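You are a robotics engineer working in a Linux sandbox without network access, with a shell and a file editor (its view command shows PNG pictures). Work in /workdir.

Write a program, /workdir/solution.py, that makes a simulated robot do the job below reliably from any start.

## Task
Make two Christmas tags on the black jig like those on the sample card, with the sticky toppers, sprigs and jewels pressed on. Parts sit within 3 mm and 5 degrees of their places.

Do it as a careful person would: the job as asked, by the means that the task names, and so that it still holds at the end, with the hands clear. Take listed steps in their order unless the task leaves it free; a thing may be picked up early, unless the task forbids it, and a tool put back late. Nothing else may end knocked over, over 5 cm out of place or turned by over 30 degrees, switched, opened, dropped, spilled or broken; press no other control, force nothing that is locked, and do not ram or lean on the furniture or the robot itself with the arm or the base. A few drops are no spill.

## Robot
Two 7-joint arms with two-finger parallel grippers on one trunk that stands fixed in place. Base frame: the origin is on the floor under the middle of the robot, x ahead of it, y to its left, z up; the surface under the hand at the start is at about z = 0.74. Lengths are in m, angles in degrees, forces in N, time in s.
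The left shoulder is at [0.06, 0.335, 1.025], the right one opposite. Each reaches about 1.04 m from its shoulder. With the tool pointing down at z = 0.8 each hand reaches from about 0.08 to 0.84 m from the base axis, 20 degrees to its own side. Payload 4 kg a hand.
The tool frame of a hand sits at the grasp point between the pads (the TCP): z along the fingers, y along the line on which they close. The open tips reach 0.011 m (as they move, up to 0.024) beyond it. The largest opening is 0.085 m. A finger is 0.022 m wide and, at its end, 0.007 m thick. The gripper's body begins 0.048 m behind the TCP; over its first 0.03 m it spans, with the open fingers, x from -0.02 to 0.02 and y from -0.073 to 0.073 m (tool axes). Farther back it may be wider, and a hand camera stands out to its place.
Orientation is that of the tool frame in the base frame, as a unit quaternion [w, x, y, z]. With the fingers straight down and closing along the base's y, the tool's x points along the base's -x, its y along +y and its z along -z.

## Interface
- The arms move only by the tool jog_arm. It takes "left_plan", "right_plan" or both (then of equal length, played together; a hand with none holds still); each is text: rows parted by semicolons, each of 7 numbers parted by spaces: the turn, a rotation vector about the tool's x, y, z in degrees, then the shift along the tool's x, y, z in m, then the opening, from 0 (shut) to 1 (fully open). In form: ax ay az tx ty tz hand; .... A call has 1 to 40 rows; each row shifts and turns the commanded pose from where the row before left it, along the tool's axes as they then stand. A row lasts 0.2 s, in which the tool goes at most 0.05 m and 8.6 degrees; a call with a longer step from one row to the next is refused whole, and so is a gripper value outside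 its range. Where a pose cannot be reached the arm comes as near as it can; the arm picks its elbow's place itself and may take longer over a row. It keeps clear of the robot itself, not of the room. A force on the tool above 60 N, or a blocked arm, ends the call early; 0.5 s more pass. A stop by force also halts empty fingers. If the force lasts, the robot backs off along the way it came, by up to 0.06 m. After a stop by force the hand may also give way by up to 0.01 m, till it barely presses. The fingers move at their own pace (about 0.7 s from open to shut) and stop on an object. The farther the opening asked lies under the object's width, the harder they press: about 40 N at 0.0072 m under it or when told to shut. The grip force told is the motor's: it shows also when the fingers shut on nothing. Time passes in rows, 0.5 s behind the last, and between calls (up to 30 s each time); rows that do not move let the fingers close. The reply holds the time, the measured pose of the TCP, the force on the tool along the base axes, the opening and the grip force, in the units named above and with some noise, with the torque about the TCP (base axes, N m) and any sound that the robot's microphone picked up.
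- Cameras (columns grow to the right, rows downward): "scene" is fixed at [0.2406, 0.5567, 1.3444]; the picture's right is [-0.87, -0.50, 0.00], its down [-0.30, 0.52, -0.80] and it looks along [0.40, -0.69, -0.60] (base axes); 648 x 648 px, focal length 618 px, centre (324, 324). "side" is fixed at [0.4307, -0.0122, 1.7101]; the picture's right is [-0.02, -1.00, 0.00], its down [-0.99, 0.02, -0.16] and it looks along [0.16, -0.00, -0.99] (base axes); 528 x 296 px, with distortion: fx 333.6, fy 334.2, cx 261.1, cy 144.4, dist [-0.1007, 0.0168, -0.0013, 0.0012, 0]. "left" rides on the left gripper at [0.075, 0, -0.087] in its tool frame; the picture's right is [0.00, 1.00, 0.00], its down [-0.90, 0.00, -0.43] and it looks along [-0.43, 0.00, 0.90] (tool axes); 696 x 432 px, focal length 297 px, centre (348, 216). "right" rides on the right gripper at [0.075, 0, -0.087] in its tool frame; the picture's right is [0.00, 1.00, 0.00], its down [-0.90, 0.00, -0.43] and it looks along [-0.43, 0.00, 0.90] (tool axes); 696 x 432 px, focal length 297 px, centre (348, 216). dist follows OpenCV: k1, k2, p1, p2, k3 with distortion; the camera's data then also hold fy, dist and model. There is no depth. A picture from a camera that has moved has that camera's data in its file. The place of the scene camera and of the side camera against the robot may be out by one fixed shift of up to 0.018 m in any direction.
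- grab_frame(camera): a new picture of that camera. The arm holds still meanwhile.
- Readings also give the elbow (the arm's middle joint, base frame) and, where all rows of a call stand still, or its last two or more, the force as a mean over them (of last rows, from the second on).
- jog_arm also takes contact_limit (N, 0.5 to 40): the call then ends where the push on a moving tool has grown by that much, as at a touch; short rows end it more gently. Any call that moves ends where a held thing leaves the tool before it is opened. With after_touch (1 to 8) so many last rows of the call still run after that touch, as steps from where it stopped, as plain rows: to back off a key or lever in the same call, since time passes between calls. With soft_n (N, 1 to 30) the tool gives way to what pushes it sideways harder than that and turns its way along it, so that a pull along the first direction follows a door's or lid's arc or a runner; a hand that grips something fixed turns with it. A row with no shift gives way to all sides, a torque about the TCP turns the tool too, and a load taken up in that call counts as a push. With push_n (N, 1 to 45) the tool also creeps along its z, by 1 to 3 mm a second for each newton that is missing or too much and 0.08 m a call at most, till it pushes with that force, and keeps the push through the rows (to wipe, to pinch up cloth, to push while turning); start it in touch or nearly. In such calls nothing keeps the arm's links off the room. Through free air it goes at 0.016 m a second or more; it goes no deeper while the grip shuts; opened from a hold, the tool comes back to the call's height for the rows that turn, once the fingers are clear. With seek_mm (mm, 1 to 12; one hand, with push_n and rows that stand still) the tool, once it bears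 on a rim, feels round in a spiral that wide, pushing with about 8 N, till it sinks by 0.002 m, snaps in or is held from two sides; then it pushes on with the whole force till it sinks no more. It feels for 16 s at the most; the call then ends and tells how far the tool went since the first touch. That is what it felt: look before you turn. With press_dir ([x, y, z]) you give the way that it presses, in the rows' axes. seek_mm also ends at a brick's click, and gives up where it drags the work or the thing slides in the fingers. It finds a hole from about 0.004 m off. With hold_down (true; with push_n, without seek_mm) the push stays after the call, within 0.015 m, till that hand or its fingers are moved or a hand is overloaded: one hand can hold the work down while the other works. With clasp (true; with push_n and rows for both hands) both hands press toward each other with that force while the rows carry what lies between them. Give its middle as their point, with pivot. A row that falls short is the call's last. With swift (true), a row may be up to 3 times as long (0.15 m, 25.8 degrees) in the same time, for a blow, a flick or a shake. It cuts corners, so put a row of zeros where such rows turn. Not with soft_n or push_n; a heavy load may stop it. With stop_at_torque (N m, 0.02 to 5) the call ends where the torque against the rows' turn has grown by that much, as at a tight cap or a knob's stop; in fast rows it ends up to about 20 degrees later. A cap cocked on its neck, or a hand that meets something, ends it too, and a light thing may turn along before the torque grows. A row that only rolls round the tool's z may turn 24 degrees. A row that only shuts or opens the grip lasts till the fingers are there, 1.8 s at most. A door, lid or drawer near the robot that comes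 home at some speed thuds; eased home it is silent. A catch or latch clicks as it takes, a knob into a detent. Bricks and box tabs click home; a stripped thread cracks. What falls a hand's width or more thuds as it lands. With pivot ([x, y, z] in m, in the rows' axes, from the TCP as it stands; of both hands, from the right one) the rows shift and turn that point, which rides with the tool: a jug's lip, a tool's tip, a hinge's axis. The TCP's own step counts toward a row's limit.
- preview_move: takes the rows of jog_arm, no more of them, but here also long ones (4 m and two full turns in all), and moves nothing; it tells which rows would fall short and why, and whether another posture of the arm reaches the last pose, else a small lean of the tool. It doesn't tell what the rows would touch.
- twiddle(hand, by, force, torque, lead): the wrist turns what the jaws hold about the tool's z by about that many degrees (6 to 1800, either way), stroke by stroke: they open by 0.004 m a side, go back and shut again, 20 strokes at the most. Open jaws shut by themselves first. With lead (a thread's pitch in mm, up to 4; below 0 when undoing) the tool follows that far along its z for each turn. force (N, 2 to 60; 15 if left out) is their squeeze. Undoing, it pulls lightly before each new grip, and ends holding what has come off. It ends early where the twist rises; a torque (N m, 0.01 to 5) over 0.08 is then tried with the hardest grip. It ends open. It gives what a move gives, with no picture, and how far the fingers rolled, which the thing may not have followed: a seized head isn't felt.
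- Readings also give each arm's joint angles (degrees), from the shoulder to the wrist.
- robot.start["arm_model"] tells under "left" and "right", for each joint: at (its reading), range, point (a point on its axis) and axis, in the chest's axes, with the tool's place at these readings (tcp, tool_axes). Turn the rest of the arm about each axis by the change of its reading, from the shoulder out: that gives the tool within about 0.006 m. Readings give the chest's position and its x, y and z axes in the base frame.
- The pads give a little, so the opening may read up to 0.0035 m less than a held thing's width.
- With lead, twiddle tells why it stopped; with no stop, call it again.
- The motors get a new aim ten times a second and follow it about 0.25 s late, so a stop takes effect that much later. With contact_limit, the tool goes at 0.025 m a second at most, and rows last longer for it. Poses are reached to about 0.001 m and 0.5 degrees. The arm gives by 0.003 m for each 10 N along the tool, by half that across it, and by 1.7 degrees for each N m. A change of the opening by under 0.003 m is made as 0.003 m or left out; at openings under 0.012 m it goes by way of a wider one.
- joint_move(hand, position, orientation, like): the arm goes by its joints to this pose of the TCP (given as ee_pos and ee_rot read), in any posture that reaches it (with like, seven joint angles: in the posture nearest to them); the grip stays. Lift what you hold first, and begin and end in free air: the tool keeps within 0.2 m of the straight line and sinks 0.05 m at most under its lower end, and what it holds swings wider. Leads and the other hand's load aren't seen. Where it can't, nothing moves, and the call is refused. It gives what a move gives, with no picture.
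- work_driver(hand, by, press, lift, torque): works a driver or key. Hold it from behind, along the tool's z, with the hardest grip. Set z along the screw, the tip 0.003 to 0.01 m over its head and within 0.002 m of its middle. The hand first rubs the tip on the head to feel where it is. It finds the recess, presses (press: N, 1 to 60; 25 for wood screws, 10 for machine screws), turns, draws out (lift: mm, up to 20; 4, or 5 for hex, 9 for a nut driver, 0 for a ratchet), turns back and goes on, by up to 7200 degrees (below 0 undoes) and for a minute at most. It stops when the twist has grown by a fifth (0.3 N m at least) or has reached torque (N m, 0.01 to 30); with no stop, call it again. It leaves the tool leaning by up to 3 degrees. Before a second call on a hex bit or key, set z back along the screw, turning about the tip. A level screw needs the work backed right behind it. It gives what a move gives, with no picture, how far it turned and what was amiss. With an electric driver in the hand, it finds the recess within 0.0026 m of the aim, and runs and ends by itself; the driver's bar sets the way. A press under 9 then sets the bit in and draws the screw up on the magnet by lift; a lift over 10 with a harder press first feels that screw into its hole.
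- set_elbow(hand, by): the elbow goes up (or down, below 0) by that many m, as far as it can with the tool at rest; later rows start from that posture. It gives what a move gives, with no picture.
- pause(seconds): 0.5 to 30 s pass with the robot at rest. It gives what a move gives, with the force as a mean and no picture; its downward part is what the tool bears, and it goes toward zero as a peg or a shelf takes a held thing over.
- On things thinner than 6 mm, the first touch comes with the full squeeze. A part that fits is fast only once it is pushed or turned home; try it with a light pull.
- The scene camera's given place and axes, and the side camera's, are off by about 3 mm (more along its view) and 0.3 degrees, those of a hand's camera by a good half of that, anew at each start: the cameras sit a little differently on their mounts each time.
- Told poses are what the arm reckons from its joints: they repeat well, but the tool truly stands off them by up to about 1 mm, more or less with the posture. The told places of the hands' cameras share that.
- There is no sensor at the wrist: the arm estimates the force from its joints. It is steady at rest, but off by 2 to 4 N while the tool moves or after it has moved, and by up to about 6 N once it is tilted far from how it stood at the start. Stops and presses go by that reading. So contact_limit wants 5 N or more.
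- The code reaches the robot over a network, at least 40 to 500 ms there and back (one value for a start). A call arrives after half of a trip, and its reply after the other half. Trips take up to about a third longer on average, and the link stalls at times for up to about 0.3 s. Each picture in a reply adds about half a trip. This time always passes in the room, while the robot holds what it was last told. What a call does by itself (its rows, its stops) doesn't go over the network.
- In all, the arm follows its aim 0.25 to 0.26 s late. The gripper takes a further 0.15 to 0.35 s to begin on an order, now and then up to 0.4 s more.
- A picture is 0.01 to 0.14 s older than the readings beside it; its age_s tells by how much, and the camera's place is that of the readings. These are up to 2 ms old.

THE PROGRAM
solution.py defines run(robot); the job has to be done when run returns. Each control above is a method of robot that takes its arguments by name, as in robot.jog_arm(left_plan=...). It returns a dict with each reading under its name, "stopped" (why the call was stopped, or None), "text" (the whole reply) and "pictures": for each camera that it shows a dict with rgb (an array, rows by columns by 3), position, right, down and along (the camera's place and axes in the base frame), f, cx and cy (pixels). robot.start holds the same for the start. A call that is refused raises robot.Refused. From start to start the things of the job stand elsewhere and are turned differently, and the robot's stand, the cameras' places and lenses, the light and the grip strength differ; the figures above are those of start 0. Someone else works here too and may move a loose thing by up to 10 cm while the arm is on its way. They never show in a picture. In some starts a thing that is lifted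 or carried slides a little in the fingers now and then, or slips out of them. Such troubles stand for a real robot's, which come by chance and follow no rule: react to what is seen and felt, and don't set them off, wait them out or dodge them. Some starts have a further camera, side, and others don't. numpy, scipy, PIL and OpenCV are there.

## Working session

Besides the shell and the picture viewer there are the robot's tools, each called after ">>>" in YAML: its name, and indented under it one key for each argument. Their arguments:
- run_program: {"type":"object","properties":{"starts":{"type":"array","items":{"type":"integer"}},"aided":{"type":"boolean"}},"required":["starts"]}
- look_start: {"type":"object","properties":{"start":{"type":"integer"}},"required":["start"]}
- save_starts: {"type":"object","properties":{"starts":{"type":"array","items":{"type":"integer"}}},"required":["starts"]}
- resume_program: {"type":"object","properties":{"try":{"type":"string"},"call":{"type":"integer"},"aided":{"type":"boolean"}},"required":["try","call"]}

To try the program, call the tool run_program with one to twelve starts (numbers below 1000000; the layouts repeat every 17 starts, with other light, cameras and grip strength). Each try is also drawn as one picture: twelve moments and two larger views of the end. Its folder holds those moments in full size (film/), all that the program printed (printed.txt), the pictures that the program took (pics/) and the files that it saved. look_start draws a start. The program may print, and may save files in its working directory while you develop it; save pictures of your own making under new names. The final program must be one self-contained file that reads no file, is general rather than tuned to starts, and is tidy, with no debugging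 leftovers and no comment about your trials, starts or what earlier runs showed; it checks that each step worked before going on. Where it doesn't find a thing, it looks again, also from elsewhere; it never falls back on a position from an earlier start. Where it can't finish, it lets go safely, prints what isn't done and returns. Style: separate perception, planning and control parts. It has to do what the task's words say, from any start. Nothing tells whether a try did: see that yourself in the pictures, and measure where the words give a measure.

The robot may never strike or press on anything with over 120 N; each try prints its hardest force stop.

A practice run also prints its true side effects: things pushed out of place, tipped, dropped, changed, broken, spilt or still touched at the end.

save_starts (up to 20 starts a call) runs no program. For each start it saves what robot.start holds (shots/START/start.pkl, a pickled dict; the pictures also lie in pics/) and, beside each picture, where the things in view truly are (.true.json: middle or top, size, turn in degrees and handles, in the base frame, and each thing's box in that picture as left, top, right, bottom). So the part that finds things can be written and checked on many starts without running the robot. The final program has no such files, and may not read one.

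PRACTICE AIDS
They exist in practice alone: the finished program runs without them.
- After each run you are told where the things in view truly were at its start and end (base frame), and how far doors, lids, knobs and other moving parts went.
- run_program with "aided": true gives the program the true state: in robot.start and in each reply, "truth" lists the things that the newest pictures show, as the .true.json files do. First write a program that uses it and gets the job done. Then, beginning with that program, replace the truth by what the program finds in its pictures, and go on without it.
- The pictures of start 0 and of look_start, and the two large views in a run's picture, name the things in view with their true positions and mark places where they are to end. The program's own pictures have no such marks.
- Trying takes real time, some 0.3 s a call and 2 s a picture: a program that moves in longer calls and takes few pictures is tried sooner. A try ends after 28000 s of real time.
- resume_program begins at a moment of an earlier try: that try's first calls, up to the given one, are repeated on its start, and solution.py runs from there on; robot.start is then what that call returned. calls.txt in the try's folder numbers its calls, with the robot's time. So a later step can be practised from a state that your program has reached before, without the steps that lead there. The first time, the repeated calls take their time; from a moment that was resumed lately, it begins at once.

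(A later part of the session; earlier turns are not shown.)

```bash
cd /workdir && cat src/c_models.py
```

```text
# --------------------------------------------------------------------------------------
# Perception: how things look, and where they lie
# --------------------------------------------------------------------------------------

# Qualities of a match from which on it is trusted, or worth a closer look.
SURE, LIKELY = 0.55, 0.38


class Shape:
    """A flat thing. Subclasses say how well poses of it fit a picture."""
    symmetry = 1
    map_step = 0.7 * MM

    def __init__(self, name, drawing, height):
        self.name, self.drawing, self.height = name, drawing, height
        self.in_hand = self  # how it looks between the fingers
        self.outline = drawing.outline()
        self.radius = np.linalg.norm(self.outline, axis=1).max()
        self.is_large = self.radius > 40 * MM  # enough for its size in a picture to tell its height
        inside = (np.argwhere(drawing.mask[::16, ::16]) * 16 - drawing.half) * drawing.STEP * MM
        self.cover = np.pad(np.vstack([self.outline, inside]), ((0, 0), (0, 1)))

    def score(self, view, poses, blur):
        """For each pose a measure to maximise; blur (m) widens its peak."""
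        raise NotImplementedError

    def quality(self, view, pose):
        """From 0 to 1: how surely the thing is seen at this pose."""
        raise NotImplementedError

    def features(self, rgb):
        return rgb

    def template(self, yaw):
        return self.drawing.render(self.map_step, yaw)

    def likeness(self, rgb, seen, yaws):
        """For each cell of a map, how like the thing it looks, and at which yaw."""
        image = self.features(rgb).astype(np.float32)
        image[~seen] = image[seen].mean(axis=0)
        maps = []
        for yaw in yaws:
            colours, mask = self.template(yaw)
            padded = cv2.copyMakeBorder(image, *[len(mask) // 2] * 4, cv2.BORDER_REPLICATE)
            match = cv2.matchTemplate(padded, self.features(colours).astype(np.float32),
                                      cv2.TM_CCOEFF_NORMED, mask=mask.astype(np.uint8))
            maps.append(np.where(np.abs(match) <= 1, match, 0))
        return np.max(maps, axis=0), np.asarray(yaws)[np.argmax(maps, axis=0)]


class Printed(Shape):
    """A thing known by the picture on its face."""

    def __init__(self, name, drawing, height, face):
        super().__init__(name, drawing, height)
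        step = np.sqrt(drawing.mask.sum() / 1400) * drawing.STEP * MM
        colours, mask = drawing.render(step)
        cells = np.argwhere(mask) - len(mask) // 2
        self.points = np.c_[cells * step, np.full(len(cells), face)]
        self.colours = colours[mask]

    def score(self, view, poses, blur=0):
        rgb, seen = view.read(spread(poses, self.points))
        weights = seen[..., None].astype(np.float32)
        found, wanted = ((c - weighted_mean(c, weights)[:, None]) * weights for c in (rgb, self.colours[None]))
        norm = np.sqrt((found ** 2).sum(axis=(1, 2)) * (wanted ** 2).sum(axis=(1, 2)))
        return (found * wanted).sum(axis=(1, 2)) / (norm + 1) * np.minimum(seen.mean(axis=1) / 0.45, 1)

    def quality(self, view, pose):
        rgb, seen = view.read(spread(pose, self.points))
        if not seen.any():
            return 0.0
        off_colour = np.linalg.norm(chroma(rgb[seen].mean(axis=0)) - chroma(self.colours[seen[0]].mean(axis=0)))
        return float(self.score(view, pose)[0] - 6 * max(off_colour - 0.08, 0))


class Edged(Shape):
    """A thing known by its edges: rows of x, y, z, the outward normal's x and y, and the
    depth of a wall under the edge that looks like the top."""
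    least_seen = 0.3

    def __init__(self, name, drawing, height, edges):
        super().__init__(name, drawing, height)
        self.edges = edges
        self.normals = np.pad(edges[:, 3:5], ((0, 0), (0, 1)))

    def edge(self, inner, outer):
        return contrast(inner, outer)

    def _strength(self, view, poses, width, shift=0.0):
        """Contrast across each edge, moved outward by shift, and whether it is in sight."""
        points = spread(poses, self.edges[:, :3])
        normals = spread(poses, self.edges[:, :3] + self.normals) - points
        faces_camera = ((view.origin - points) * normals).sum(axis=-1) > 0
        points[..., 2] -= faces_camera * self.edges[:, 5]
        return self._across(view, points + shift * normals, width * normals)

    def _across(self, view, points, steps):
        inner, inner_seen = view.read(points - steps)
        outer, outer_seen = view.read(points + steps)
        return self.edge(inner, outer), inner_seen & outer_seen

    def score(self, view, poses, blur):
        width = max(blur, np.linalg.norm(view.origin - np.atleast_2d(poses)[0, :3]) / view.focal)
        strength, seen = self._strength(view, poses, width)
        return weighted_mean(strength, seen) * np.minimum(seen.mean(axis=1) / self.least_seen, 1)

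    def quality(self, view, pose):
        """The share of the edges that are stronger than what lies just beside them."""
        width = 1.2 * np.linalg.norm(view.origin - pose[:3]) / view.focal
        strength, seen = self._strength(view, pose, width)
        beside = np.maximum(*(self._strength(view, pose, width, side * 3 * width)[0] for side in (-1, 1)))
        sharp = (strength > beside) & (strength > 0.2)
        return float(weighted_mean(sharp, seen)[0] * min(seen.mean() / self.least_seen, 1))


class Tag(Edged):
    map_step = 1.5 * MM

    def features(self, rgb):
        return chroma(rgb)

    def edge(self, inner, outer):
        return colour_contrast(inner, outer)

    def template(self, yaw):
        """The tag within a neutral border."""
        colours, mask = super().template(yaw)
        colours[~mask] = 100
        return colours, ndimage.binary_dilation(mask, iterations=4)

    def quality(self, view, pose):
        colours, mask = self.drawing.render(4 * MM)
        cells = np.argwhere(mask) - len(mask) // 2
        rgb, seen = view.read(spread(pose, np.c_[cells * 4 * MM, np.full(len(cells), self.height)]))
        alike = np.linalg.norm(chroma(rgb) - chroma(colours[mask]), axis=-1) < 0.17
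        return super().quality(view, pose) * min(weighted_mean(alike, seen)[0] / 0.5, 1)


class Jewel(Edged):
    """A round faceted stone, known by its colour and by the rim of its crown."""
    symmetry = 10
    least_seen = 0.45
    map_step = 0.6 * MM
    RADIUS, WALL, HEIGHT = 6.0 * MM, 3.3 * MM, 6.5 * MM
    profile = np.array([(RADIUS, 0), (RADIUS, WALL), (4.6 * MM, 5.3 * MM), (2.85 * MM, HEIGHT)])
    facet_damping = 0.5

    def __init__(self, name, colour, colour_range):
        drawing = Drawing(8)
        drawing.stroke(colour, 2 * self.RADIUS / MM, [(0, 0)])
        super().__init__(name, drawing, self.HEIGHT, circle_edges((0, 0), self.RADIUS, self.WALL, 64))
        self.tint, self.colour_range = chroma(np.array(colour, float)), colour_range
        self.crown = np.vstack([circle_edges((0, 0), r * MM, 5 * MM, 8 * r)[:, :3] for r in (1, 2, 3, 4)])

    def _has_colour(self, rgb):
        """From 0 to 1."""
        return 1 / (1 + (np.linalg.norm(chroma(rgb) - self.tint, axis=-1) / self.colour_range) ** 4)

    def _colour_share(self, view, pose):
        rgb, seen = view.read(spread(pose, self.crown))
        return weighted_mean(self._has_colour(rgb), seen)[0]

    def _rim(self, view, poses):
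        """Points along the outline that the stone has from this camera."""
        places = np.atleast_2d(poses)[:, None, :3]
        ray = places[0, 0] - view.origin
        spans = self.profile[:, 0] - np.outer(self.normals @ ray / ray[2], self.profile[:, 1])
        radius, z = self.profile[np.argmax(spans, axis=1)].T
        return places + radius[:, None] * self.normals + z[:, None] * UP

    def edge(self, inner, outer):
        """Facets differ in brightness alone, so edges within the stone's colour count for little."""
        within = self.facet_damping * self._has_colour(outer)
        return colour_contrast(inner, outer) * self._has_colour(inner) * (1 - within)

    def _strength(self, view, poses, width, shift=0.0):
        return self._across(view, self._rim(view, poses) + shift * self.normals, width * self.normals)

    def likeness(self, rgb, seen, yaws):
        """How well the stone's colour fills a disc, and how it stands out on its weaker sides."""
        def shifted(offset):
            return cv2.warpAffine(rgb, np.c_[np.eye(2), -offset[::-1] / self.map_step], seen.shape[::-1])

        ring = np.sort([self.edge(shifted(normal * (self.RADIUS - 2.4 * MM)), shifted(normal * (self.RADIUS + 2.4 * MM)))
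                        for normal in self.edges[::4, 3:5]], axis=0)
        disc = self.drawing.render(self.map_step)[1].astype(np.float32)
        coloured = cv2.filter2D(self._has_colour(rgb) * seen, -1, disc / disc.sum())
        return 4 * ring[:10].mean(axis=0) * np.minimum(coloured / 0.6, 1), np.full(seen.shape, yaws[len(yaws) // 2])

    def quality(self, view, pose):
        return super().quality(view, pose) * min(self._colour_share(view, pose) / 0.5, 1)


class Mirror(Jewel):
    """A colourless stone. Its wall looks like the ground, and glare on its top can outshine its rim."""
    profile = Jewel.profile[1:]
    facet_damping = 0.7

    def quality(self, view, pose):
        """High where it stands out all round by more than the ground varies, and is no darker."""
        (inner, inner_seen), (outer, outer_seen), (beyond, _) = (
            view.read(self._rim(view, pose) + shift * MM * self.normals) for shift in (-2.5, 1, 3))
        step = colour_contrast(inner, outer) * self._has_colour(inner)
        stands_out = (step > np.maximum(colour_contrast(outer, beyond), 0.3)) & inner_seen & outer_seen
        brightness = min(inner.mean() / (0.9 * outer.mean() + 1), 1)
        return float((stands_out.mean() * brightness * min(self._colour_share(view, pose) / 0.85, 1)) ** 2)


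class HeldMirror(Mirror):
    """A colourless stone between the black fingers: it is dark but for its flat top."""
    least_seen = 0.8

    def edge(self, inner, outer):
        return contrast(inner, outer) * (outer.sum(axis=-1) > inner.sum(axis=-1))

    def _strength(self, view, poses, width, shift=0.0):
        """Contrast across the far side of its outline and the near side of its top."""
        places, normals = np.atleast_2d(poses)[:, None, :3], self.normals
        ray = places[0, 0] - view.origin
        far = normals @ ray / np.hypot(ray[0], ray[1]) > 0.6
        rim, rim_seen = super()._strength(view, poses, width, shift)
        top_edge = places + (self.profile[-1, 0] + shift) * normals + self.HEIGHT * UP
        top, top_seen = self._across(view, top_edge, -width * normals)
        return np.where(far, rim, top), np.where(far, rim_seen, top_seen)

    def quality(self, view, pose):
        return Edged.quality(self, view, pose)


def circle_edges(middle, radius, z, count):
    angles = np.arange(count) * 2 * np.pi / count
    normals = np.c_[np.cos(angles), np.sin(angles)]
    return np.c_[middle + radius * normals, np.full(count, z), normals, np.zeros(count)]


def polygon_edges(corners, z, wall):
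    """Edge samples along a polygon (mm, anticlockwise), leaving out its rounded corners."""
    corners, rows = np.array(corners, float) * MM, []
    for start, end in zip(corners, np.roll(corners, -1, axis=0)):
        length = np.linalg.norm(end - start)
        along = (end - start) / length
        rows += [[*(start + s * along), z, along[1], -along[0], wall]
                 for s in np.linspace(2.5 * MM, length - 2.5 * MM, int(length / MM))]
    return np.array(rows)


def rectangle(y, half_x, half_y):
    return [(half_x, y - half_y), (half_x, y + half_y), (-half_x, y + half_y), (-half_x, y - half_y)]


TAG_CORNERS = [(53, -14), (53, 14), (37.5, 29), (-53, 29), (-53, -29), (37.5, -29)]
PAD_COLOUR = (122, 126, 128)
BURGUNDY = [(110, 28, 42)]
RAINBOW = [(175, 115, 162), (152, 110, 147), (122, 102, 127), (104, 117, 126), (105, 139, 129), (122, 153, 109),
           (163, 163, 95), (179, 146, 92), (182, 133, 107), (180, 117, 119), (195, 125, 134)]
JOY_SCRIPT = [
    [(13.9, 12.6), (4.1, 12.1), (-10.0, 11.1), (-19.8, 13.6), (-23.0, 18.6), (-19.5, 21.6), (-13.6, 18.4),
     (-8.9, 12.6), (-1.6, 4.4)],
    [(-2.1, 3.7), (-1.4, 5.0), (13.5, 6.0), (14.8, 2.1), (6.7, 0.0), (-0.1, 0.5), (-2.3, 2.5)],
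    [(1.6, -1.3), (4.9, -4.8)],
    [(19.6, -3.8), (16.2, -4.5), (7.7, -4.4), (4.4, -8.0), (7.8, -11.3)],
    [(23.2, -9.8), (17.2, -9.9), (3.4, -11.7), (-9.5, -9.7), (-12.8, -4.6), (-8.5, -1.9), (-1.4, -7.4),
     (1.3, -10.9), (13.2, -20.8), (20.4, -20.3), (22.2, -17.7)]]


def draw_tag(drawing, bands, x=0, y=0):
    """A tag whose colour runs through the bands from its foot to its hole."""
    blank = Drawing(drawing.half * drawing.STEP)
    blank.polygon((1, 1, 1), np.add(TAG_CORNERS, (x, y)))
    rows, columns = np.nonzero(blank.mask)
    along = (rows - drawing.half) * drawing.STEP - x
    for channel, values in enumerate(np.transpose(bands)):
        drawing.rgb[rows, columns, channel] = np.interp(along, np.linspace(-50, 50, len(bands)), values)


def make_tag(name, bands):
    drawing = Drawing(70)
    draw_tag(drawing, bands)
    hole = circle_edges((PAD_PINS[0, 0], 0), 2.85 * MM, 2 * MM, 16)
    return Tag(name, drawing, 2 * MM, np.vstack([polygon_edges(TAG_CORNERS, 2 * MM, 2 * MM), hole]))


def make_topper(name, script, sheet, scale):
    drawing = Drawing(36)
    drawing.stroke(script, 3.4 * scale, [(17.7 * scale, 12.8 * scale)])
    for line in JOY_SCRIPT:
        drawing.stroke(script, 2.3 * scale, np.multiply(line, scale))
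    drawing.backing(sheet, 1.6)
    return Printed(name, drawing, 5.4 * MM, 5.4 * MM)


def make_berry_sprig():
    drawing, green, red = Drawing(22), (40, 100, 60), (170, 25, 32)
    drawing.stroke(green, 1.2, [(0, 15.6), (0, -11.5)])
    for side in (-1, 1):
        drawing.stroke(green, 4.0, [(1.4 * side, 8.7), (4.2 * side, 4.6)])
        drawing.stroke(green, 3.9, [(1.3 * side, 1.6), (3.9 * side, -2.7)])
        drawing.stroke(red, 4.9, [(3.2 * side, -8.9)])
    drawing.stroke(red, 4.9, [(0, -13.9)])
    drawing.backing((200, 198, 188), 1.5)
    return Printed("berry sprig", drawing, 5.0 * MM, 4.6 * MM)


def make_fir_sprig():
    drawing, white = Drawing(22), (200, 198, 188)
    drawing.stroke(white, 1.25, [(0, 14.8), (0, -14.2)])
    for k, side in itertools.product(range(8), (-1, 1)):
        drawing.stroke(white, 1.25, [(0, 11.5 - 3.49 * k), ((6.2 - 0.6 * k) * side, 6.9 - 3.1 * k)])
    drawing.backing((25, 68, 40), 1.1)
    return Printed("fir sprig", drawing, 5.0 * MM, 5.0 * MM)


def make_jig():
    drawing, plate, pads = Drawing(125), rectangle(0, 66, 89), [rectangle(y, 50, 25) for y in (-43, 43)]
    drawing.polygon((110, 120, 122), rectangle(0, 74, 97))
    drawing.polygon((48, 50, 54), plate)
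    for pad in pads:
        drawing.polygon(PAD_COLOUR, pad)
    edges = [polygon_edges(plate, 8.2 * MM, 8.2 * MM)[::2]] + [polygon_edges(pad, PAD_TOP, 0) for pad in pads]
    jig = Edged("jig", drawing, PAD_TOP, np.vstack(edges))
    jig.map_step = 2 * MM
    return jig


def make_sample_card():
    drawing, card = Drawing(115), rectangle(0, 62, 80)
    drawing.polygon((110, 120, 122), rectangle(0, 70, 88))
    drawing.polygon((200, 198, 186), card)
    draw_tag(drawing, RAINBOW, 6, 43)
    draw_tag(drawing, BURGUNDY, 6, -43)
    shape = Edged("sample card", drawing, CARD_TOP, polygon_edges(card, CARD_TOP, 0))
    shape.map_step = 2 * MM
    return shape


JIG = make_jig()
SAMPLE_CARD = make_sample_card()
RAINBOW_TAG = make_tag("rainbow tag", RAINBOW)
BURGUNDY_TAG = make_tag("burgundy tag", BURGUNDY)
WHITE_TOPPER = make_topper("white topper", (220, 216, 205), (148, 142, 154), 1.0)
GOLD_TOPPER = make_topper("gold topper", (185, 155, 90), (110, 62, 72), 0.985)
BERRY_SPRIG = make_berry_sprig()
FIR_SPRIG = make_fir_sprig()
SILVER_JEWEL = Mirror("silver jewel", (150, 150, 150), 0.04)
SILVER_JEWEL.in_hand = HeldMirror("silver jewel", (150, 150, 150), 0.04)
GOLD_JEWEL = Jewel("gold jewel", (180, 130, 24), 0.11)


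def refine(shape, views, pose, start=0.8 * MM, free_height=False):
    """Climb from pose to the best fit of the shape in all the views."""
    ray = pose[:3] - np.mean([view.origin for view in views], axis=0)
    moves = [[1, 0, 0, 0], [0, 1, 0, 0]]
    if shape.symmetry == 1:
        moves.append([0, 0, 0, 1 / shape.radius])
    if free_height:
        moves.append([*(2 * ray / ray[2]), 0])
    moves = np.array(list(itertools.product((0, -1, 1), repeat=len(moves)))) @ np.array(moves)
    step = start
    while step > 0.04 * MM:
        for _ in range(8):
            poses = pose + step * moves
            best = np.argmax(sum(shape.score(view, poses, step) for view in views))
            pose = poses[best]
            if best == 0:
                break
        step /= 2
    return pose


def scores(shape, view, poses, blur):
    return np.concatenate([shape.score(view, poses[i:i + 200], blur) for i in range(0, len(poses), 200)])


def turns(shape, swing, step):
    """Yaws within swing either way that move the shape's edge by about step."""
    count = int(swing * shape.radius / step) if shape.symmetry == 1 else 0
    return swing * np.arange(-count, count + 1) / max(count, 1)


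def track(shape, view, guess, reach=6 * MM, swing=np.radians(12)):
    """The best pose of the shape near a guess, and its quality."""
    step = 1.5 * MM if shape.is_large else 1 * MM
    shifts = step * np.arange(-int(reach / step), int(reach / step) + 1)
    poses = guess + np.array(list(itertools.product(shifts, shifts, [0], turns(shape, swing, 1.5 * step))))
    pose = refine(shape, [view], poses[np.argmax(scores(shape, view, poses, step))], step / 2)
    return pose, shape.quality(view, pose)


def track_held(shape, view, gripped, hand_yaw, floor):
    """The pose of a held shape that was gripped at a pose, and its quality. It lies midway
    between the pads, but may have turned or slid along them, or down as far as floor."""
    drops = [0, 2, 4, 6] if shape.is_large else [0]
    slides = np.array(list(itertools.product(range(-6, 7), (-0.8, 0, 0.8), drops, turns(shape, np.radians(12), 1.5 * MM))))
    poses = gripped + np.c_[slides[:, :3] * [MM, MM, -MM] @ turn(hand_yaw).T, slides[:, 3]]
    best = np.argmax(scores(shape, view, poses, 1 * MM) * (1 - 0.025 * np.abs(slides[:, 0])))
    pose = refine(shape, [view], poses[best], 0.5 * MM, free_height=shape.is_large)
    quality, drop = shape.quality(view, pose), gripped[2] - pose[2]
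    if not shape.is_large:
        across = turn(hand_yaw)[:, 1]
        off_middle = (pose - gripped)[:3] @ across
        pose[:3] -= across * (off_middle - np.clip(off_middle, -0.5 * MM, 0.5 * MM))
        # A small thing that slid down looks as if it had come toward the camera.
        drift = (along_sight(view, shape, pose, pose[2] - 1 * MM) - pose)[:2]
        drop = (gripped - pose)[:2] @ drift / (drift @ drift) * MM
    z = gripped[2] if abs(drop) < 1.5 * MM or (drop < 0 and not shape.is_large) else max(gripped[2] - drop, floor)
    return along_sight(view, shape, pose, z), quality


def search(shape, view, middle, radius, yaw_range=np.radians(24), count=3):
    """Poses of the shape at the height of middle and within radius of it, with their
    qualities, best first."""
    points, rgb, seen = view.from_above(middle, radius + shape.radius, middle[2] + 0.7 * shape.height, shape.map_step)
    if seen.mean() < 0.01:
        return []
    steps = int(np.ceil(yaw_range / np.radians(8)))
    likeness, yaws = shape.likeness(rgb, seen, middle[3] + yaw_range * np.arange(-steps, steps + 1) / max(steps, 1))
    likeness[~seen | (np.linalg.norm(points[..., :2] - middle[:2], axis=-1) > radius)] = 0
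    peaks = np.argwhere((likeness == ndimage.maximum_filter(likeness, int(1.5 * shape.radius / shape.map_step)))
                        & (likeness > 0.25))
    found = []
    for cell in sorted(map(tuple, peaks), key=lambda cell: -likeness[cell])[:count]:
        pose = refine(shape, [view], np.r_[points[cell][:2], middle[2], yaws[cell]], 2 * shape.map_step)
        found.append((pose, shape.quality(view, pose)))
    return sorted(found, key=lambda item: -item[1])


def along_sight(view, shape, pose, z):
    """The pose at height z in which the shape would be seen where it is seen at pose."""
    ray = pose[:3] + 0.7 * shape.height * UP - view.origin
    return pose + np.r_[ray * (z - pose[2]) / ray[2], 0]


def triangulate(shape, sightings):
    """The pose, height included, of a shape seen as (view, pose) from two or more places."""
    lift = 0.7 * shape.height * UP
    rays = [pose[:3] + lift - view.origin for view, pose in sightings]
    flatten = [np.eye(3) - np.outer(ray, ray) / (ray @ ray) for ray in rays]
    meeting = np.linalg.solve(sum(flatten), sum(m @ view.origin for m, (view, _) in zip(flatten, sightings)))
    start = np.r_[meeting - lift, sightings[-1][1][3]]
    return refine(shape, [view for view, _ in sightings], start, 0.4 * MM, free_height=True)


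def agreed_poses(shape, views, middle, radius, count, allowed=lambda pose: True):
    """The count allowed poses near middle that the views bear out best, or none."""
    poses = []
    for view in views:
        for pose, _ in search(shape, view, middle, radius, count=count + shape.symmetry):
            if allowed(pose) and all(apart(pose, other) > shape.radius / 2 for other in poses):
                poses.append(refine(shape, views, pose))
    ratings = [sorted(shape.quality(view, pose) for view in views)[-2] for pose in poses]
    best = [poses[k] for k in np.argsort(ratings)[::-1][:count] if ratings[k] > LIKELY]
    return best if len(best) == count else []


def share_followed(shape, pose, before, after):
    """How much of the hand's shift between two views a thing at pose has gone along with: 0 to 1."""
    step, shares = 0.5 * MM, np.linspace(-0.25, 1.25, 13)
    mask = ndimage.binary_dilation(np.pad(shape.drawing.render(step)[1], 4), iterations=4)
    cells = np.argwhere(mask) - len(mask) // 2
    points = spread(pose, np.c_[cells * step, np.full(len(cells), 0.7 * shape.height)])
    old, old_seen = before.read(points)
    new, new_seen = after.read(points + shares[:, None, None] * (after.origin - before.origin))
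    seen = old_seen & new_seen.all(axis=0)
    return shares[np.argmin(weighted_mean(colour_contrast(old, new), seen))]


def footprints(things):
    """Points (n, 2) that cover things given as (shape, pose)."""
    return np.vstack([np.empty((0, 2))] + [spread(pose, shape.cover)[0, :, :2] for shape, pose in things])


def read_trimmings(tag, shapes, views, guess):
    """The pose of a finished tag and the poses of its trimmings, in the order of shapes; or None."""
    poses = agreed_poses(tag, views, guess, 0.02, 1)
    if not poses:
        return None
    base, found = poses[0], []

    def is_bare(pose):
        return (np.all(np.abs(relative(base, pose)[:2]) < tag.outline.max(axis=0) - 4 * MM)
                and np.all(np.linalg.norm(footprints(found) - pose[:2], axis=1) > 4 * MM))

    for shape in dict.fromkeys(shapes):
        poses = agreed_poses(shape, views, base + [0, 0, tag.height, 0], 0.05, shapes.count(shape), is_bare)
        if not poses:
            return None
        found += [(shape, pose) for pose in poses]
    return base, [pose for _, pose in found]


def colour_gains(view, jig):
    """Gains that give the jig's pads their own colour in this camera."""
    spots = MM * np.array(list(itertools.product(range(-35, 36, 5), (-55, -43, -31, 31, 43, 55), [PAD_TOP / MM])))
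    rgb, seen = view.read(spread(jig, spots))
    return chroma(np.array(PAD_COLOUR, float)) / chroma(np.median(rgb[seen], axis=0))
```

```bash
cd /workdir && for f in xlib blib tlib flib qlib plib x28; do echo "#### $f"; cat tmp/$f.py; done; cat tmp/ed.py; nproc
```

```text
#### xlib

def _f(p): return '(%.1f %.1f %.1f %.1f)' % (*(np.array(p[:3]) * 1e3), np.degrees(wrap(p[3])))
def mkarm(robot, side, h=0.0):
    robot.start.update(robot.pause(seconds=0.5)) if isinstance(robot.start, dict) else None
    arm = Arm(robot, side); arm.set_height(h); return arm
def truth(robot, arm):
    return robot.grab_frame(camera=arm.name)['truth']
def near(ts, name, p):
    c = [t for t in ts if name in t['name']]
    return min(c, key=lambda t: apart(t['centre'], p)) if c else None
def ft(t): return t and '%d %d z%d-%d t%d' % (*(np.array(t['centre'][:2] + t['foot_top_z']) * 1e3).round(), t['tilt'])
def go(arm, p, tol=.0006):
    for i in range(4):
        a = arm._stance(arm.aim)[0]; e = p - arm.pose; e[3] = wrap(e[3])
        if abs(e[:3]).max() < tol: break
        arm._play(arm._path([(a + e, 0)] * 2, .004))
class LogRobot:
    def __init__(s, r): s._r = r; s.start = r.start; s.Refused = r.Refused; s.n = 0
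    def __getattr__(s, k):
        f = getattr(s._r, k)
        def g(**a):
            r = f(**a); s.n += 1
            h = 'left' if 'left_plan' in a else 'right'
            if k == 'jog_arm':
                rows = a[h + '_plan'].split(';'); tot = np.array([[float(x) for x in row.split()] for row in rows]).sum(0)[3:6] * 1e3
                with open('log.txt', 'a') as o: print(s.n, r['clock'], h, len(rows), [x for x in a if 'plan' not in x], tot.round(1).tolist(), r[h + '_ee_pos'], 'F', r[h + '_wrist_force'], 'w', r[h + '_grip_width'], r[h + '_grip_force'], (r['stopped'] or '')[:90], [v for kk, v in r.items() if 'reach' in kk or 'sound' in kk or 'hear' in kk], file=o)
            return r
        return g
#### blib
def F(arm): return np.array(arm.reading[arm.name + '_wrist_force'])
def aimp(arm): return arm._stance(arm.aim)[0]
def rows(arm, by, step, hold=0):
    path = arm._path([(aimp(arm) + by, 0)], step); arm._play(path + path[-1:] * hold)
def pick(robot, arm, name, near_to, width, mid=0.):
    arm.travel(np.r_[near_to[0] - .02, near_to[1], .86, 0], width + .007)
    t = near(truth(robot, arm), name, near_to)
    p = np.r_[t['centre'][:2], .762 + .0013 + tip_reach(width), np.radians(t['yaw'] + 90)]; p = compose(p, [mid, 0, 0, 0])
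    arm.move((p + [0, 0, .012, 0], 0)); go(arm, p + [0, 0, .008, 0]); go(arm, p); arm.set_opening(width - SQUEEZE)
    rows(arm, np.array([0, 0, .02, 0]), .01)
def lifts(robot, arm, home, tagname):
    """Lift 3.5 mm and tell whether the tag comes along."""
    go(arm, np.r_[arm.pose[:2], arm.pose[2] + .0035, arm.pose[3]], .001)
    t = near(truth(robot, arm), tagname, home)
    return t['foot_top_z'][1] > .7592
def unbond(robot, arm, home, tagname):
    for sign in (1, -1, 1):
        go(arm, np.r_[home[:2], arm.pose[2] - .0025, home[3]], .001)
        a = aimp(arm); p0 = arm.pose; f0 = F(arm); peak = 0
        for k in range(1, 22):
            arm._play(arm._path([(a + [0, sign * .0015 * k, 0, 0], 0)], .002))
            f = -sign * (F(arm) - f0)[1]; peak = max(peak, f)
            if sign * (arm.pose[1] - p0[1]) > .0028 and f < max(3, peak - 3): break
        go(arm, np.r_[home[:2], arm.pose[2], home[3]], .001)
        if not lifts(robot, arm, home, tagname): return peak
    return -1
def reseat(arm, home, width, z):
    """Drop the part from just above the tag and grip it again."""
    go(arm, np.r_[home[:2], z + .0006, home[3]], .0005); arm.set_opening(width + .003)
    go(arm, np.r_[home[:2], z, home[3]], .0005); arm.set_opening(width - SQUEEZE)
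def way(arm): return np.r_[turn(bearing(arm.side, arm.pose)) @ [-arm.PUSH_LEAN, 0, -1], 0]
#### tlib
KEYS = {'gold joy': .0054, 'gold jewel': .0065, 'white joy': .0054, 'berry': .005, 'fir sprig': .005, 'silver jewel': .0065}
def on_tag(robot, arm, y):
    ts = truth(robot, arm); tag = near(ts, 'thick', arm.pose if y is None else (.625, y))
    return tag, [t for t in ts if any(k in t['name'] for k in KEYS) and np.linalg.norm(np.array(t['centre']) - tag['centre']) < .05]
def key(t): return [k for k in KEYS if k in t['name']][0]
def label(tag, t): return '%s@%d' % (key(t)[:7], round(1e3 * np.linalg.norm(np.array(t['centre'][:2]) - tag['centre'][:2])))
def tilt(robot, arm, tag, parts):
    side = arm.side; tcp = np.r_[tag['centre'][:2], .756 - .005 + tip_reach(.058), np.radians(tag['yaw'] + 90)]
    arm.travel(tcp + [0, 0, .03, 0], .064); arm.feel_down(tcp[2], step=.003); arm.settle(tcp, .0007); arm.grasp(.058)
    arm.move((tcp + [0, 0, .02, 0], 0), step=.004)
    arm.move((np.array([.55, side * .2, .95, 0]), 0), (np.array([.62, side * .2, .95, 0]), np.radians(80)), step=.02)
    arm.reading = robot.pause(seconds=1)
    ts = truth(robot, arm); t2 = near(ts, 'thick', arm.pose)
    after = [t for t in ts if any(k in t['name'] for k in KEYS) and np.linalg.norm(np.array(t['centre']) - t2['centre']) < .05]
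    d = lambda a, b: np.linalg.norm(np.array(a['centre']) - b['centre'])
    print('KEPT %d of %d' % (len(after), len(parts)), 'lost', [label(tag, p) for p in parts if not any(a['name'] == p['name'] and abs(d(a, t2) - d(p, tag)) < .0022 for a in after)])
    arm.move((np.array([.42, side * .3, .95, 0]), 0), step=.03)
def top_press(robot, arm, t, depth, dwell=5):
    top = np.r_[t['centre'][:2], .758 + KEYS[key(t)] + .024, 0]; top[3] = easy_yaw(arm.side, top)
    arm.opening = 0; arm.move(*arm.route(top + [0, 0, .004, 0], 0, .80)); go(arm, top + [0, 0, .002, 0]); f0 = F(arm)
    rows(arm, np.array([0, 0, top[2] - arm.pose[2], 0]), .001)
    w = way(arm); rows(arm, depth * MM * w, .001, dwell); f = F(arm) - f0
    rows(arm, -depth * MM * w, .001); rows(arm, np.array([0, 0, .004, 0]), .002, 1)
    u = near(truth(robot, arm), t['name'], t['centre'])
    stuck = u['foot_top_z'][0] > .7595 or u['tilt'] > 2
    print('  ', key(t), 'F', f.round(1), 'STUCK' if stuck else '')
    return stuck
def one_press(robot, arm, t, depth, opening=.045, dwell=4, jitter=np.zeros(4)):
    spot = np.r_[t['centre'][:2], .758 + KEYS[key(t)] + tip_reach(opening), 0] + jitter
    top = compose(spot, [0, arm.side * (opening / 2 + .0035), 0, 0])
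    arm.opening = opening; arm.move(*arm.route(top + [0, 0, .003, 0], 0, top[2] + .008)); go(arm, top + [0, 0, .002, 0]); f0 = F(arm)
    w = way(arm); a = aimp(arm); touch = a + [0, 0, top[2] - arm.pose[2], 0]
    path = arm._path([(touch, 0), (touch + depth * MM * w, 0)], .0015); arm._play(path + path[-1:] * dwell); f = F(arm) - f0; z = arm.pose[2] - top[2]; wd = arm.width
    path = arm._path([(touch, 0), (touch + [0, 0, .004, 0], 0)], .0015); arm._play(path + path[-1:])
    u = near(truth(robot, arm), t['name'], t['centre'])
    stuck = u['foot_top_z'][0] > .7595 or u['tilt'] > 2
    return stuck, '%s %.0f/%.0f z%.1f w%.1f%s' % (key(t)[:6], np.hypot(*f[:2]), f[2], z * 1e3, wd * 1e3, ' STUCK' if stuck else '')
def shut_press(robot, arm, t, depth, dwell=4, jitter=np.zeros(4), low=0.):
    top = np.r_[t['centre'][:2], .758 + KEYS[key(t)] + tip_reach(0) + low, 0] + jitter
    arm.opening = 0; arm.move(*arm.route(top + [0, 0, .003, 0], 0, top[2] + .006)); go(arm, top + [0, 0, .002, 0]); f0 = F(arm)
    w = way(arm); a = aimp(arm); touch = a + [0, 0, top[2] - arm.pose[2], 0]
    path = arm._path([(touch, 0), (touch + depth * MM * w, 0)], .0015); arm._play(path + path[-1:] * dwell); f = F(arm) - f0; z = arm.pose[2] - top[2]
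    path = arm._path([(touch, 0), (touch + [0, 0, .004, 0], 0)], .0015); arm._play(path + path[-1:])
    u = near(truth(robot, arm), t['name'], t['centre'])
    stuck = u['foot_top_z'][0] > .7595 or u['tilt'] > 2
    return stuck, '%s %.1f z%.1f%s' % (key(t)[:6], f[2], z * 1e3, ' STUCK' if stuck else '')
def edge_press(robot, arm, t, depth, pitch=np.radians(20), dwell=4, jitter=np.zeros(4)):
    spot = np.r_[t['centre'][:2], .758 + KEYS[key(t)], 0] + jitter; spot[3] += easy_yaw(arm.side, spot)
    top = compose(spot, [-(.024 * np.sin(pitch) - .011 * np.cos(pitch)), 0, tip_drop(0, pitch), 0])
    arm.opening = 0; arm.move(*arm.route(top + [0, 0, .003, 0], pitch, top[2] + .006)); arm.settle(top + [0, 0, .002, 0], .0006); f0 = F(arm)
    w = way(arm); a = aimp(arm); touch = a + [0, 0, top[2] - arm.pose[2], 0]
    path = arm._path([(touch, pitch), (touch + depth * MM * w, pitch)], .0015); arm._play(path + path[-1:] * dwell); f = F(arm) - f0; z = arm.pose[2] - top[2]
    path = arm._path([(touch, pitch), (touch + [0, 0, .004, 0], pitch)], .0015); arm._play(path + path[-1:])
    u = near(truth(robot, arm), t['name'], t['centre'])
    stuck = u['foot_top_z'][0] > .7595 or u['tilt'] > 2
    return stuck, '%s %.0f/%.0f z%.1f d%.0f%s' % (key(t)[:6], np.hypot(*f[:2]), f[2], z * 1e3, apart(u['centre'], t['centre']) * 1e3, ' STUCK' if stuck else '')
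PARTS = {'gold joy': TRIMMINGS[BURGUNDY_TAG][0], 'gold jewel': TRIMMINGS[BURGUNDY_TAG][1], 'white joy': TRIMMINGS[RAINBOW_TAG][2], 'berry': TRIMMINGS[RAINBOW_TAG][0], 'fir sprig': TRIMMINGS[RAINBOW_TAG][1], 'silver jewel': TRIMMINGS[RAINBOW_TAG][3]}
def tpose(t): return np.r_[t['centre'][:2], .758, np.radians(t['yaw'] + 90)]
def plans_for(arm, tag, parts):
    out = []
    for t in parts:
        fixed = np.vstack([footprints([(PARTS[key(o)].shape, tpose(o)) for o in parts if o is not t]), pin_footprints(tpose(tag))])
        out.append(plan_transfers(PARTS[key(t)], arm.side, tpose(t), tpose(t), fixed, fixed, False)[0])
    return out
def relay(robot, arm, t, plan, finish):
    """Grip a laid part, twist it loose, lift it and lay it again."""
    g = plan.grip; tcp = compose(tpose(t) + [0, 0, .0004, plan.spin], g.pose); w = g.width
    arm.opening = w + 2 * plan.gap; arm.move(*arm.route(tcp + [0, 0, .008, 0], 0, tcp[2] + .012)); go(arm, tcp + [0, 0, .007, 0]); go(arm, tcp, .0005)
    arm.set_opening(w - SQUEEZE); arm.held_width = arm.width; p0 = arm.pose
    a = aimp(arm); tw = np.array([0, 0, .0005, np.radians(5)])
    arm._play(arm._path([(a + tw, 0), (a + tw * [1, 1, 1, -1], 0), (a + [0, 0, .003, 0], 0)], .002)); go(arm, np.r_[tcp[:2], p0[2] + .003, tcp[3]])
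    info = finish(arm, p0[2])
    arm.rise_to(tcp[2] + .012, step=.004)
    return info
def press_rows(arm, z, depth, dwell):
    w = way(arm); f0 = F(arm); touch = aimp(arm) + [0, 0, z - arm.pose[2], 0]
    path = arm._path([(touch, 0), (touch + depth * MM * w, 0)], .001); arm._play(path + path[-1:] * dwell)
    return touch, '%.0f/%.1f c%.1f' % (np.hypot(*(F(arm) - f0)[:2]), (F(arm) - f0)[2], (arm.tip_height - .758) * 1e3)
def open_loaded(depth):
    def finish(arm, z):
        touch, info = press_rows(arm, z, depth, 4); arm.release()
        arm._play(arm._path([(touch, 0)], .002)); return info
    return finish
def unload_first(depth, keep=0):
    def finish(arm, z):
        touch, info = press_rows(arm, z, depth, 4)
        path = arm._path([(touch + keep * MM * way(arm), 0)], .001); arm._play(path + path[-1:]); arm.release(); return info
    return finish
def tilt_back(robot, arm, tag, parts):
    side = arm.side; tcp = np.r_[tag['centre'][:2], .756 - .005 + tip_reach(.058), np.radians(tag['yaw'] + 90)]
    arm.opening = .064; arm.move(*arm.route(tcp + [0, 0, .018, 0], 0, tcp[2] + .02)); go(arm, tcp + [0, 0, .012, 0]); go(arm, tcp); arm.grasp(.058); p0 = arm.pose
    arm.move((tcp + [0, 0, .015, 0], 0), step=.004)
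    away = np.array([.5, side * .1, .9, 0])
    arm.move((away, 0), (away + [.05, 0, 0, 0], np.radians(72)), step=.03)
    ts = truth(robot, arm); t2 = near(ts, 'thick', arm.pose)
    arm.move((away, 0), (tcp + [0, 0, .03, 0], 0), (tcp + [0, 0, .009, 0], 0), step=.03); go(arm, p0 + [0, 0, .008, 0], .0004); arm.feel_down(p0[2] - .001); arm.release(); arm.rise_to(.83)
    tag2, after = on_tag(robot, arm, tag['centre'][1])
    rel = lambda a, b: relative(tpose(b), tpose(a))
    lost = [label(tag, p) for p in parts if not any(a['name'] == p['name'] and apart(rel(a, tag2), rel(p, tag)) < .0025 for a in after)]
    return 'tilt %d lost %s z%s' % (t2['tilt'], lost, tag2['foot_top_z'][1])
def rounds(robot, arm, y, finishes):
    arm.PUSH_LEAN = .28; arm.travel(np.array([.64, y, .84, 0])); tag, parts = on_tag(robot, arm, y); plans = plans_for(arm, tag, parts)
    places = [relative(tpose(tag), tpose(t)) for t in parts]; spins = [p.spin + tpose(t)[3] for p, t in zip(plans, parts)]
    for name, finish in finishes:
        tag, now = on_tag(robot, arm, y); infos = []
        for t, plan, place, spin in zip(parts, plans, places, spins):
            u = near(now, t['name'], compose(tpose(tag), place))
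            if u is None or apart(u['centre'], compose(tpose(tag), place)) > .004: continue
            if 'jewel' in t['name']: plan.spin = spin - tpose(u)[3]
            infos.append(relay(robot, arm, u, plan, finish))
        arm.rise_to(.83); tag, now = on_tag(robot, arm, y)
        print(name, len(now), '; '.join(infos), '|', tilt_back(robot, arm, tag, now))
    arm.park()
def press2(robot, arm, t, depth, twist=0., dwell=2, yaw=None, ahead=.006, jitter=np.zeros(4), lift=.004):
    """Press with the front of the shut tips; twist about the part's middle while easing off."""
    spot = np.r_[t['centre'][:2], .758 + KEYS[key(t)] + tip_reach(0), 0] + jitter
    spot[3] += arm.side * np.pi / 2 if key(t) in ('berry', 'fir sprig') else easy_yaw(arm.side, spot)
    at = lambda dz, tw=0, dxy=np.zeros(4): compose(spot + [0, 0, dz, tw] + dxy, [-ahead, 0, 0, 0])
    if apart(arm.pose, at(0)) > .003 or arm.pose[2] > spot[2] + .006:
        arm.opening = 0; arm.move(*arm.route(at(.003), 0, spot[2] + .006))
    go(arm, at(.002)); f0 = F(arm)
    bias = aimp(arm) - arm.pose; bias[3] = 0; w = depth * MM * way(arm)
    path = arm._path([(at(0) + bias, 0), (at(0, 0, w) + bias, 0)], .0015); arm._play(path + path[-1:] * dwell); f = F(arm) - f0
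    path = []
    if twist:
        for s in np.linspace(0, 1, 4)[1:]: path.append(at(0, arm.side * twist * s, w) + bias)
        for s in np.linspace(0, 1, 6)[1:]: path.append(at(0, arm.side * twist * (1 - s), w * (1 - s)) + bias)
    else: path = [at(0) + bias]
    path = arm._path([(p, 0) for p in path + [at(lift) + bias]], .0015 if not twist else .004); arm._play(path + path[-1:])
    ts = truth(robot, arm); u = near(ts, t['name'], t['centre']); tag = near(ts, 'thick', t['centre'])
    stuck = u['foot_top_z'][0] > .7595 or u['tilt'] > 2
    return stuck, '%s %.0f%s' % (key(t)[:6], f[2], ' STUCK(tag z%d t%d)' % (tag['foot_top_z'][1] * 1e3, tag['tilt']) if stuck else '') + (' d%.0f/%d' % (apart(u['centre'], t['centre']) * 1e3, u['yaw'] - t['yaw']) if twist or stuck else '')
def press3(robot, arm, t, depth, roll=0., dwell=0, ahead=.0, jitter=np.zeros(4), lift=.004, step=.0015, split=False):
    """Press with the shut tips in one call; roll (pitch) about the part's top before easing off."""
    spot = np.r_[t['centre'][:2], .758 + KEYS[key(t)], 0] + jitter
    spot[3] += arm.side * np.pi / 2 if key(t) in ('berry', 'fir sprig') else easy_yaw(arm.side, spot)
    edge = .003 if 'jewel' in key(t) else .011 - ahead
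    def at(dz, pitch=0., w=np.zeros(4)):
        # the pivot lies edge behind/ahead of the spot; a positive pitch leans the tips forward and lowers their rear edge
        px = -np.sign(pitch) * edge
        v = tool_axes(0, pitch) @ tool_axes(0, 0).T @ np.array([-ahead - px, 0, tip_reach(0)])
        return compose(spot + [0, 0, dz, 0] + w, [px + v[0], 0, v[2], 0]), pitch
    if apart(arm.pose, at(0)[0]) > .008 or arm.pose[2] > at(.008)[0][2]:
        arm.opening = 0; arm.move(*arm.route(at(.003)[0], 0, at(.006)[0][2]))
    elif arm.pitch: arm._play(arm._path([at(.003)] * 2, .003))
    go(arm, at(.002)[0]); f0 = F(arm)
    bias = aimp(arm) - arm.pose; bias[3] = 0; w = depth * MM * way(arm)
    stops = [at(0, 0, bias), at(0, 0, w + bias)] + [at(0, 0, w + bias)] * dwell; f = np.zeros(3)
    if split: arm._play(arm._path(stops, step)); f = F(arm) - f0; stops = []
    if roll: stops += [at(0, roll * s, w + bias) for s in (.25, .5, .75, 1, 1)]
    stops += [at(0, roll, bias), at(lift, roll, bias), at(lift, roll, bias)]
    arm._play(arm._path(stops, step if not roll else .002))
    ts = truth(robot, arm); u = near(ts, t['name'], t['centre']); tag = near(ts, 'thick', t['centre'])
    if u is None: return False, 'unseen'
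    stuck = u['foot_top_z'][0] > .7595 or u['tilt'] > 2
    return stuck, '%s %.0f%s' % (key(t)[:8], f[2], ' STUCK(z%d t%d tag z%d t%d)' % (u['foot_top_z'][0] * 1e3, u['tilt'], tag['foot_top_z'][1] * 1e3, tag['tilt']) if stuck else '') + (' d%.0f/%d' % (apart(u['centre'], t['centre']) * 1e3, u['yaw'] - t['yaw']) if roll or stuck else '')
#### flib
def state(robot, arm, t):
    ts = truth(robot, arm); u = near(ts, t['name'], t['centre']); tag = near(ts, 'thick', t['centre'])
    stuck = u['foot_top_z'][0] > .7595 or u['tilt'] > 2
    return stuck, '%s(z%d t%d tag z%d t%d d%.0f)' % ('STUCK' if stuck else 'free', u['foot_top_z'][0] * 1e3, u['tilt'], tag['foot_top_z'][1] * 1e3, tag['tilt'], apart(u['centre'], t['centre']) * 1e3), u
def free(robot, arm, t, out):
    for depth, roll, twist in FREE:
        if twist:
            if arm.pitch: arm._play(arm._path([(aimp(arm), 0)] * 2, .003))
            stuck, text = press2(robot, arm, t, depth, np.radians(twist), dwell=0, ahead=0)
        else: stuck, text = press3(robot, arm, t, depth, np.radians(roll))
        out.append('S' if stuck else 'f')
        if not stuck: break
    return stuck
FREE = [(5, 12, 0), (5, -12, 0), (5, 0, 40), (9, 25, 0), (9, 0, 60), (9, -25, 0), (9, 0, 60)]
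#### qlib
import collections
def zpose(t): return np.r_[t['centre'][:2], ZT[0], np.radians(t['yaw'] + 90)]
ZT = [.742]
def to_table(robot, arm, tag, where):
    tcp = np.r_[tag['centre'][:2], .756 - .002 + tip_reach(.058), np.radians(tag['yaw'] + 90)]
    arm.travel(tcp + [0, 0, .03, 0], .064); arm.feel_down(tcp[2], step=.003); arm.settle(tcp, .0004); assert arm.grasp(.058)
    arm.move((tcp + [0, 0, .03, 0], 0), step=.004); arm.move((np.r_[where, tcp[2] + .03, 0], 0), (np.r_[where, tcp[2] - .006, 0], 0))
    arm.feel_down(tcp[2] - .022); arm.release(); arm.rise_to(.82); arm.move((aimp(arm), 0))
def play(arm, stops, step=.004, hold=1):
    path = arm._path([s if isinstance(s, tuple) else (s, 0) for s in stops], step); arm._play(path + path[-1:] * hold)
def hop(arm, p, opening, z):
    arm.opening = opening; a = aimp(arm)
    play(arm, ([np.r_[a[:2], z, a[3]]] if a[2] < z - .001 else []) + [np.r_[p[:2], z, p[3]], p], .015)
def grip_test(robot, arm, t, plan):
    g = plan.grip; pose = zpose(t)
    if 'jewel' in t['name']: pose[3] += 2 * np.pi / 10 * np.round(wrap(plan.yaw - pose[3]) / (2 * np.pi / 10))
    tcp = compose(pose, g.pose); w = g.width
    arm.opening = arm.opening; a = aimp(arm); play(arm, [np.r_[a[:2], max(a[2], tcp[2] + .011), a[3]]], .01, 0)
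    hop(arm, tcp + [0, 0, .008, 0], w + .005, tcp[2] + .011); go(arm, tcp + [0, 0, .008, 0], .0008); go(arm, tcp + [0, 0, .0003, 0], .0005)
    arm.set_opening(w - SQUEEZE); p0 = arm.pose; go(arm, p0 + [0, 0, .004, 0], .0012)
    ts = truth(robot, arm); tag = near(ts, 'thick', t['centre']); u = near(ts, t['name'], t['centre'])
    return tag['foot_top_z'][1] > ZT[0] + .0015, u['foot_top_z'][0] > ZT[0] + .0015, p0
def put_back(arm, p0, w):
    go(arm, p0 + [0, 0, .0005, 0], .0005); arm.set_opening(w + .0036); play(arm, [aimp(arm) + [0, 0, .011, 0]], .005, 0)
def peel(robot, arm, t, p0):
    for angle in (9, -9, 15, -15):
        go(arm, p0 + [0, 0, .002, 0], .0008); a = aimp(arm); piv = np.array([0, 0, .025])
        at = lambda r: (a + np.r_[(tool_axes(a[3], 0) - tool_axes(a[3], r)) @ piv, 0], r)
        play(arm, [at(np.radians(angle) * s) for s in (.5, 1, 1, .5, 0)] + [a + [0, 0, .003, 0]], .005)
        tag = near(truth(robot, arm), 'thick', t['centre'])
        if tag['foot_top_z'][1] < ZT[0] + .0012: return True
    return False
def vpress(robot, arm, t, yaw, profile, opening=.0075):
    """profile: depths in mm, each with the step in mm and rows of rest."""
    shape = PARTS[key(t)].shape; jewel = 'jewel' in t['name']; opening = opening * jewel
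    h = np.interp(opening / 2, *shape.profile[:0:-1].T) if jewel else shape.height
    top = np.r_[t['centre'][:2], ZT[0] + h + tip_reach(opening), yaw]
    hop(arm, top + [0, 0, .004, 0], opening, top[2] + .006); go(arm, top + [0, 0, .002, 0], .0006); f0 = F(arm)
    a = aimp(arm) + [0, 0, top[2] - arm.pose[2], 0]; wv = MM * way(arm); play(arm, [a], .0015, 0) if False else None
    first, fs = True, []
    for depth, step, rest in profile:
        play(arm, ([a] if first else []) + [a + depth * wv if depth >= 0 else a - [0, 0, depth * MM, 0]], step * MM, rest); first = False; fs.append(round(float((F(arm) - f0)[2]), 1))
    return fs, arm.width
#### plib
def bonded(robot, arm, t, plan):
    g = plan.grip; tcp = compose(np.r_[tpose(t)[:3], plan.yaw], g.pose); w = g.width
    arm.opening = w + 2 * plan.gap; arm.move(*arm.route(tcp + [0, 0, .008, 0], 0, tcp[2] + .012)); go(arm, tcp + [0, 0, .007, 0]); go(arm, tcp + [0, 0, .0003, 0], .0005)
    arm.set_opening(w - SQUEEZE); p0 = arm.pose; a = aimp(arm)
    go(arm, p0 + [0, 0, .0028, 0], .0007)
    ts = truth(robot, arm); tag = near(ts, 'thick', t['centre']); u = near(ts, t['name'], t['centre'])
    go(arm, p0 + [0, 0, .0004, 0], .0005); arm.set_opening(w + .0036); arm.rise_to(tcp[2] + .012, step=.004)
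    return tag['foot_top_z'][1] > .7592, '%s[part z%d tag z%d-%d t%d]' % (label(tag, t), u['foot_top_z'][0] * 1e3, *(np.array(tag['foot_top_z']) * 1e3), tag['tilt']), u
def press(robot, arm, t, depth):
    shape = PARTS[key(t)].shape; touch = make_touch(shape, 0, 0, 0); touch.width = touch.width and .0075
    top = compose(tpose(t), touch.pose); top[3] = -0.2
    arm.opening = touch.width; arm.move(*arm.route(top + [0, 0, .004, 0], 0, top[2] + .006)); go(arm, top + [0, 0, .002, 0], .0005); f0 = F(arm)
    a = aimp(arm) + [0, 0, top[2] - arm.pose[2], 0]; wv = depth * MM * way(arm)
    arm._play(arm._path([(a, 0), (a + wv, 0), (a + wv, 0)], .0015)); f = F(arm) - f0; dz = arm.pose[2] - top[2]
    arm._play(arm._path([(a, 0), (a + [0, 0, .004, 0], 0), (a + [0, 0, .004, 0], 0)], .0015))
    return 'd%d F%.1f dz%.1f %s' % (depth, f[2], dz * 1e3, state(robot, arm, t)[1][:5])
#### x28
H = (0.0001, 0.0004)
PROFILES = {'A': [(5, 1.5, 6), (0, 1.5, 0), (-4.5, 1.5, 1)], 'B': [(3.5, 1.5, 1), (0, 1.5, 0), (-4.5, 1.5, 1)], 'C': [(8, 1.5, 6), (0, 1.5, 0), (-4.5, 1.5, 1)]}
def run(robot):
    robot = LogRobot(robot); arm = mkarm(robot, -1, H[0]); arm.PUSH_LEAN = .28; count = collections.Counter()
    arm.travel(np.array([.54, -.017, .86, 0])); tag, parts = on_tag(robot, arm, None); plans = plans_for(arm, tag, parts)
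    for p, t in zip(plans, parts): p.yaw = tpose(t)[3] + p.spin
    places = [relative(tpose(tag), tpose(t)) for t in parts]
    to_table(robot, arm, tag, (.385, -.04)); tag, now = on_tag(robot, arm, None); print(ft(tag), len(now)); ZT[0] = tag['foot_top_z'][1]
    state_ = [None] * 4; log = open('detail.txt', 'a')
    for r in range(36):
        name = 'ABC'[r % 3]; arm.rise_to(.80); tag, now = on_tag(robot, arm, None)
        for k in range(4):
            ts = truth(robot, arm); tag = near(ts, 'thick', arm.pose); t = near(ts, parts[k]['name'], compose(zpose(tag), places[k]))
            if t is None or t['tilt'] > 2 or apart(t['centre'], compose(zpose(tag), places[k])) > .009: print('lost', k, r, ft(t)); print(sorted(count.items(), key=str)); return
            fs, w = vpress(robot, arm, t, -.2, PROFILES[name]); u = near(truth(robot, arm), t['name'], t['centre'])
            if u['foot_top_z'][0] > ZT[0] + .0015 or u['tilt'] > 2:
                count[name, key(t)[5:], 'CLING'] += 1; print('CLING', r, k, fs, w, file=log, flush=True)
                for roll in (15, -15, 24, -24, 15, -15):
                    a = aimp(arm); z = ZT[0] + PARTS[key(t)].shape.height + .024; arm.opening = 0; arm.bear_down(z, 7); arm.rock(np.radians(roll), .003 if k else .011); arm.ease_off(.005)
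                    u = near(truth(robot, arm), t['name'], t['centre']); play(arm, [a + [0, 0, .001, 0]])
                    if u['foot_top_z'][0] < ZT[0] + .0015 and u['tilt'] < 2: break
                state_[k] = None; continue
            ok, up, p0 = grip_test(robot, arm, u, plans[k]); count[name, key(t)[5:], 'was %s' % state_[k], ok if up else 'nogrip'] += 1
            print(r, name, k, state_[k], ok, up, fs, w, file=log, flush=True); state_[k] = ok
            if ok and (r // 3) % 2: state_[k] = not peel(robot, arm, u, p0)
            put_back(arm, p0, plans[k].grip.width)
    for item in sorted(count.items(), key=str): print(*item)
def sub(f,a,b):
    f='/workdir/src/'+f; s=open(f).read(); assert s.count(a)==1,(f,a,s.count(a)); open(f,'w').write(s.replace(a,b))
def between(f,a,b,new):
    f='/workdir/src/'+f; s=open(f).read(); assert s.count(a)==1,(f,a,s.count(a)); i=s.index(a); j=s.index(b,i+1) if b else len(s); open(f,'w').write(s[:i]+new+s[j:])
2
```

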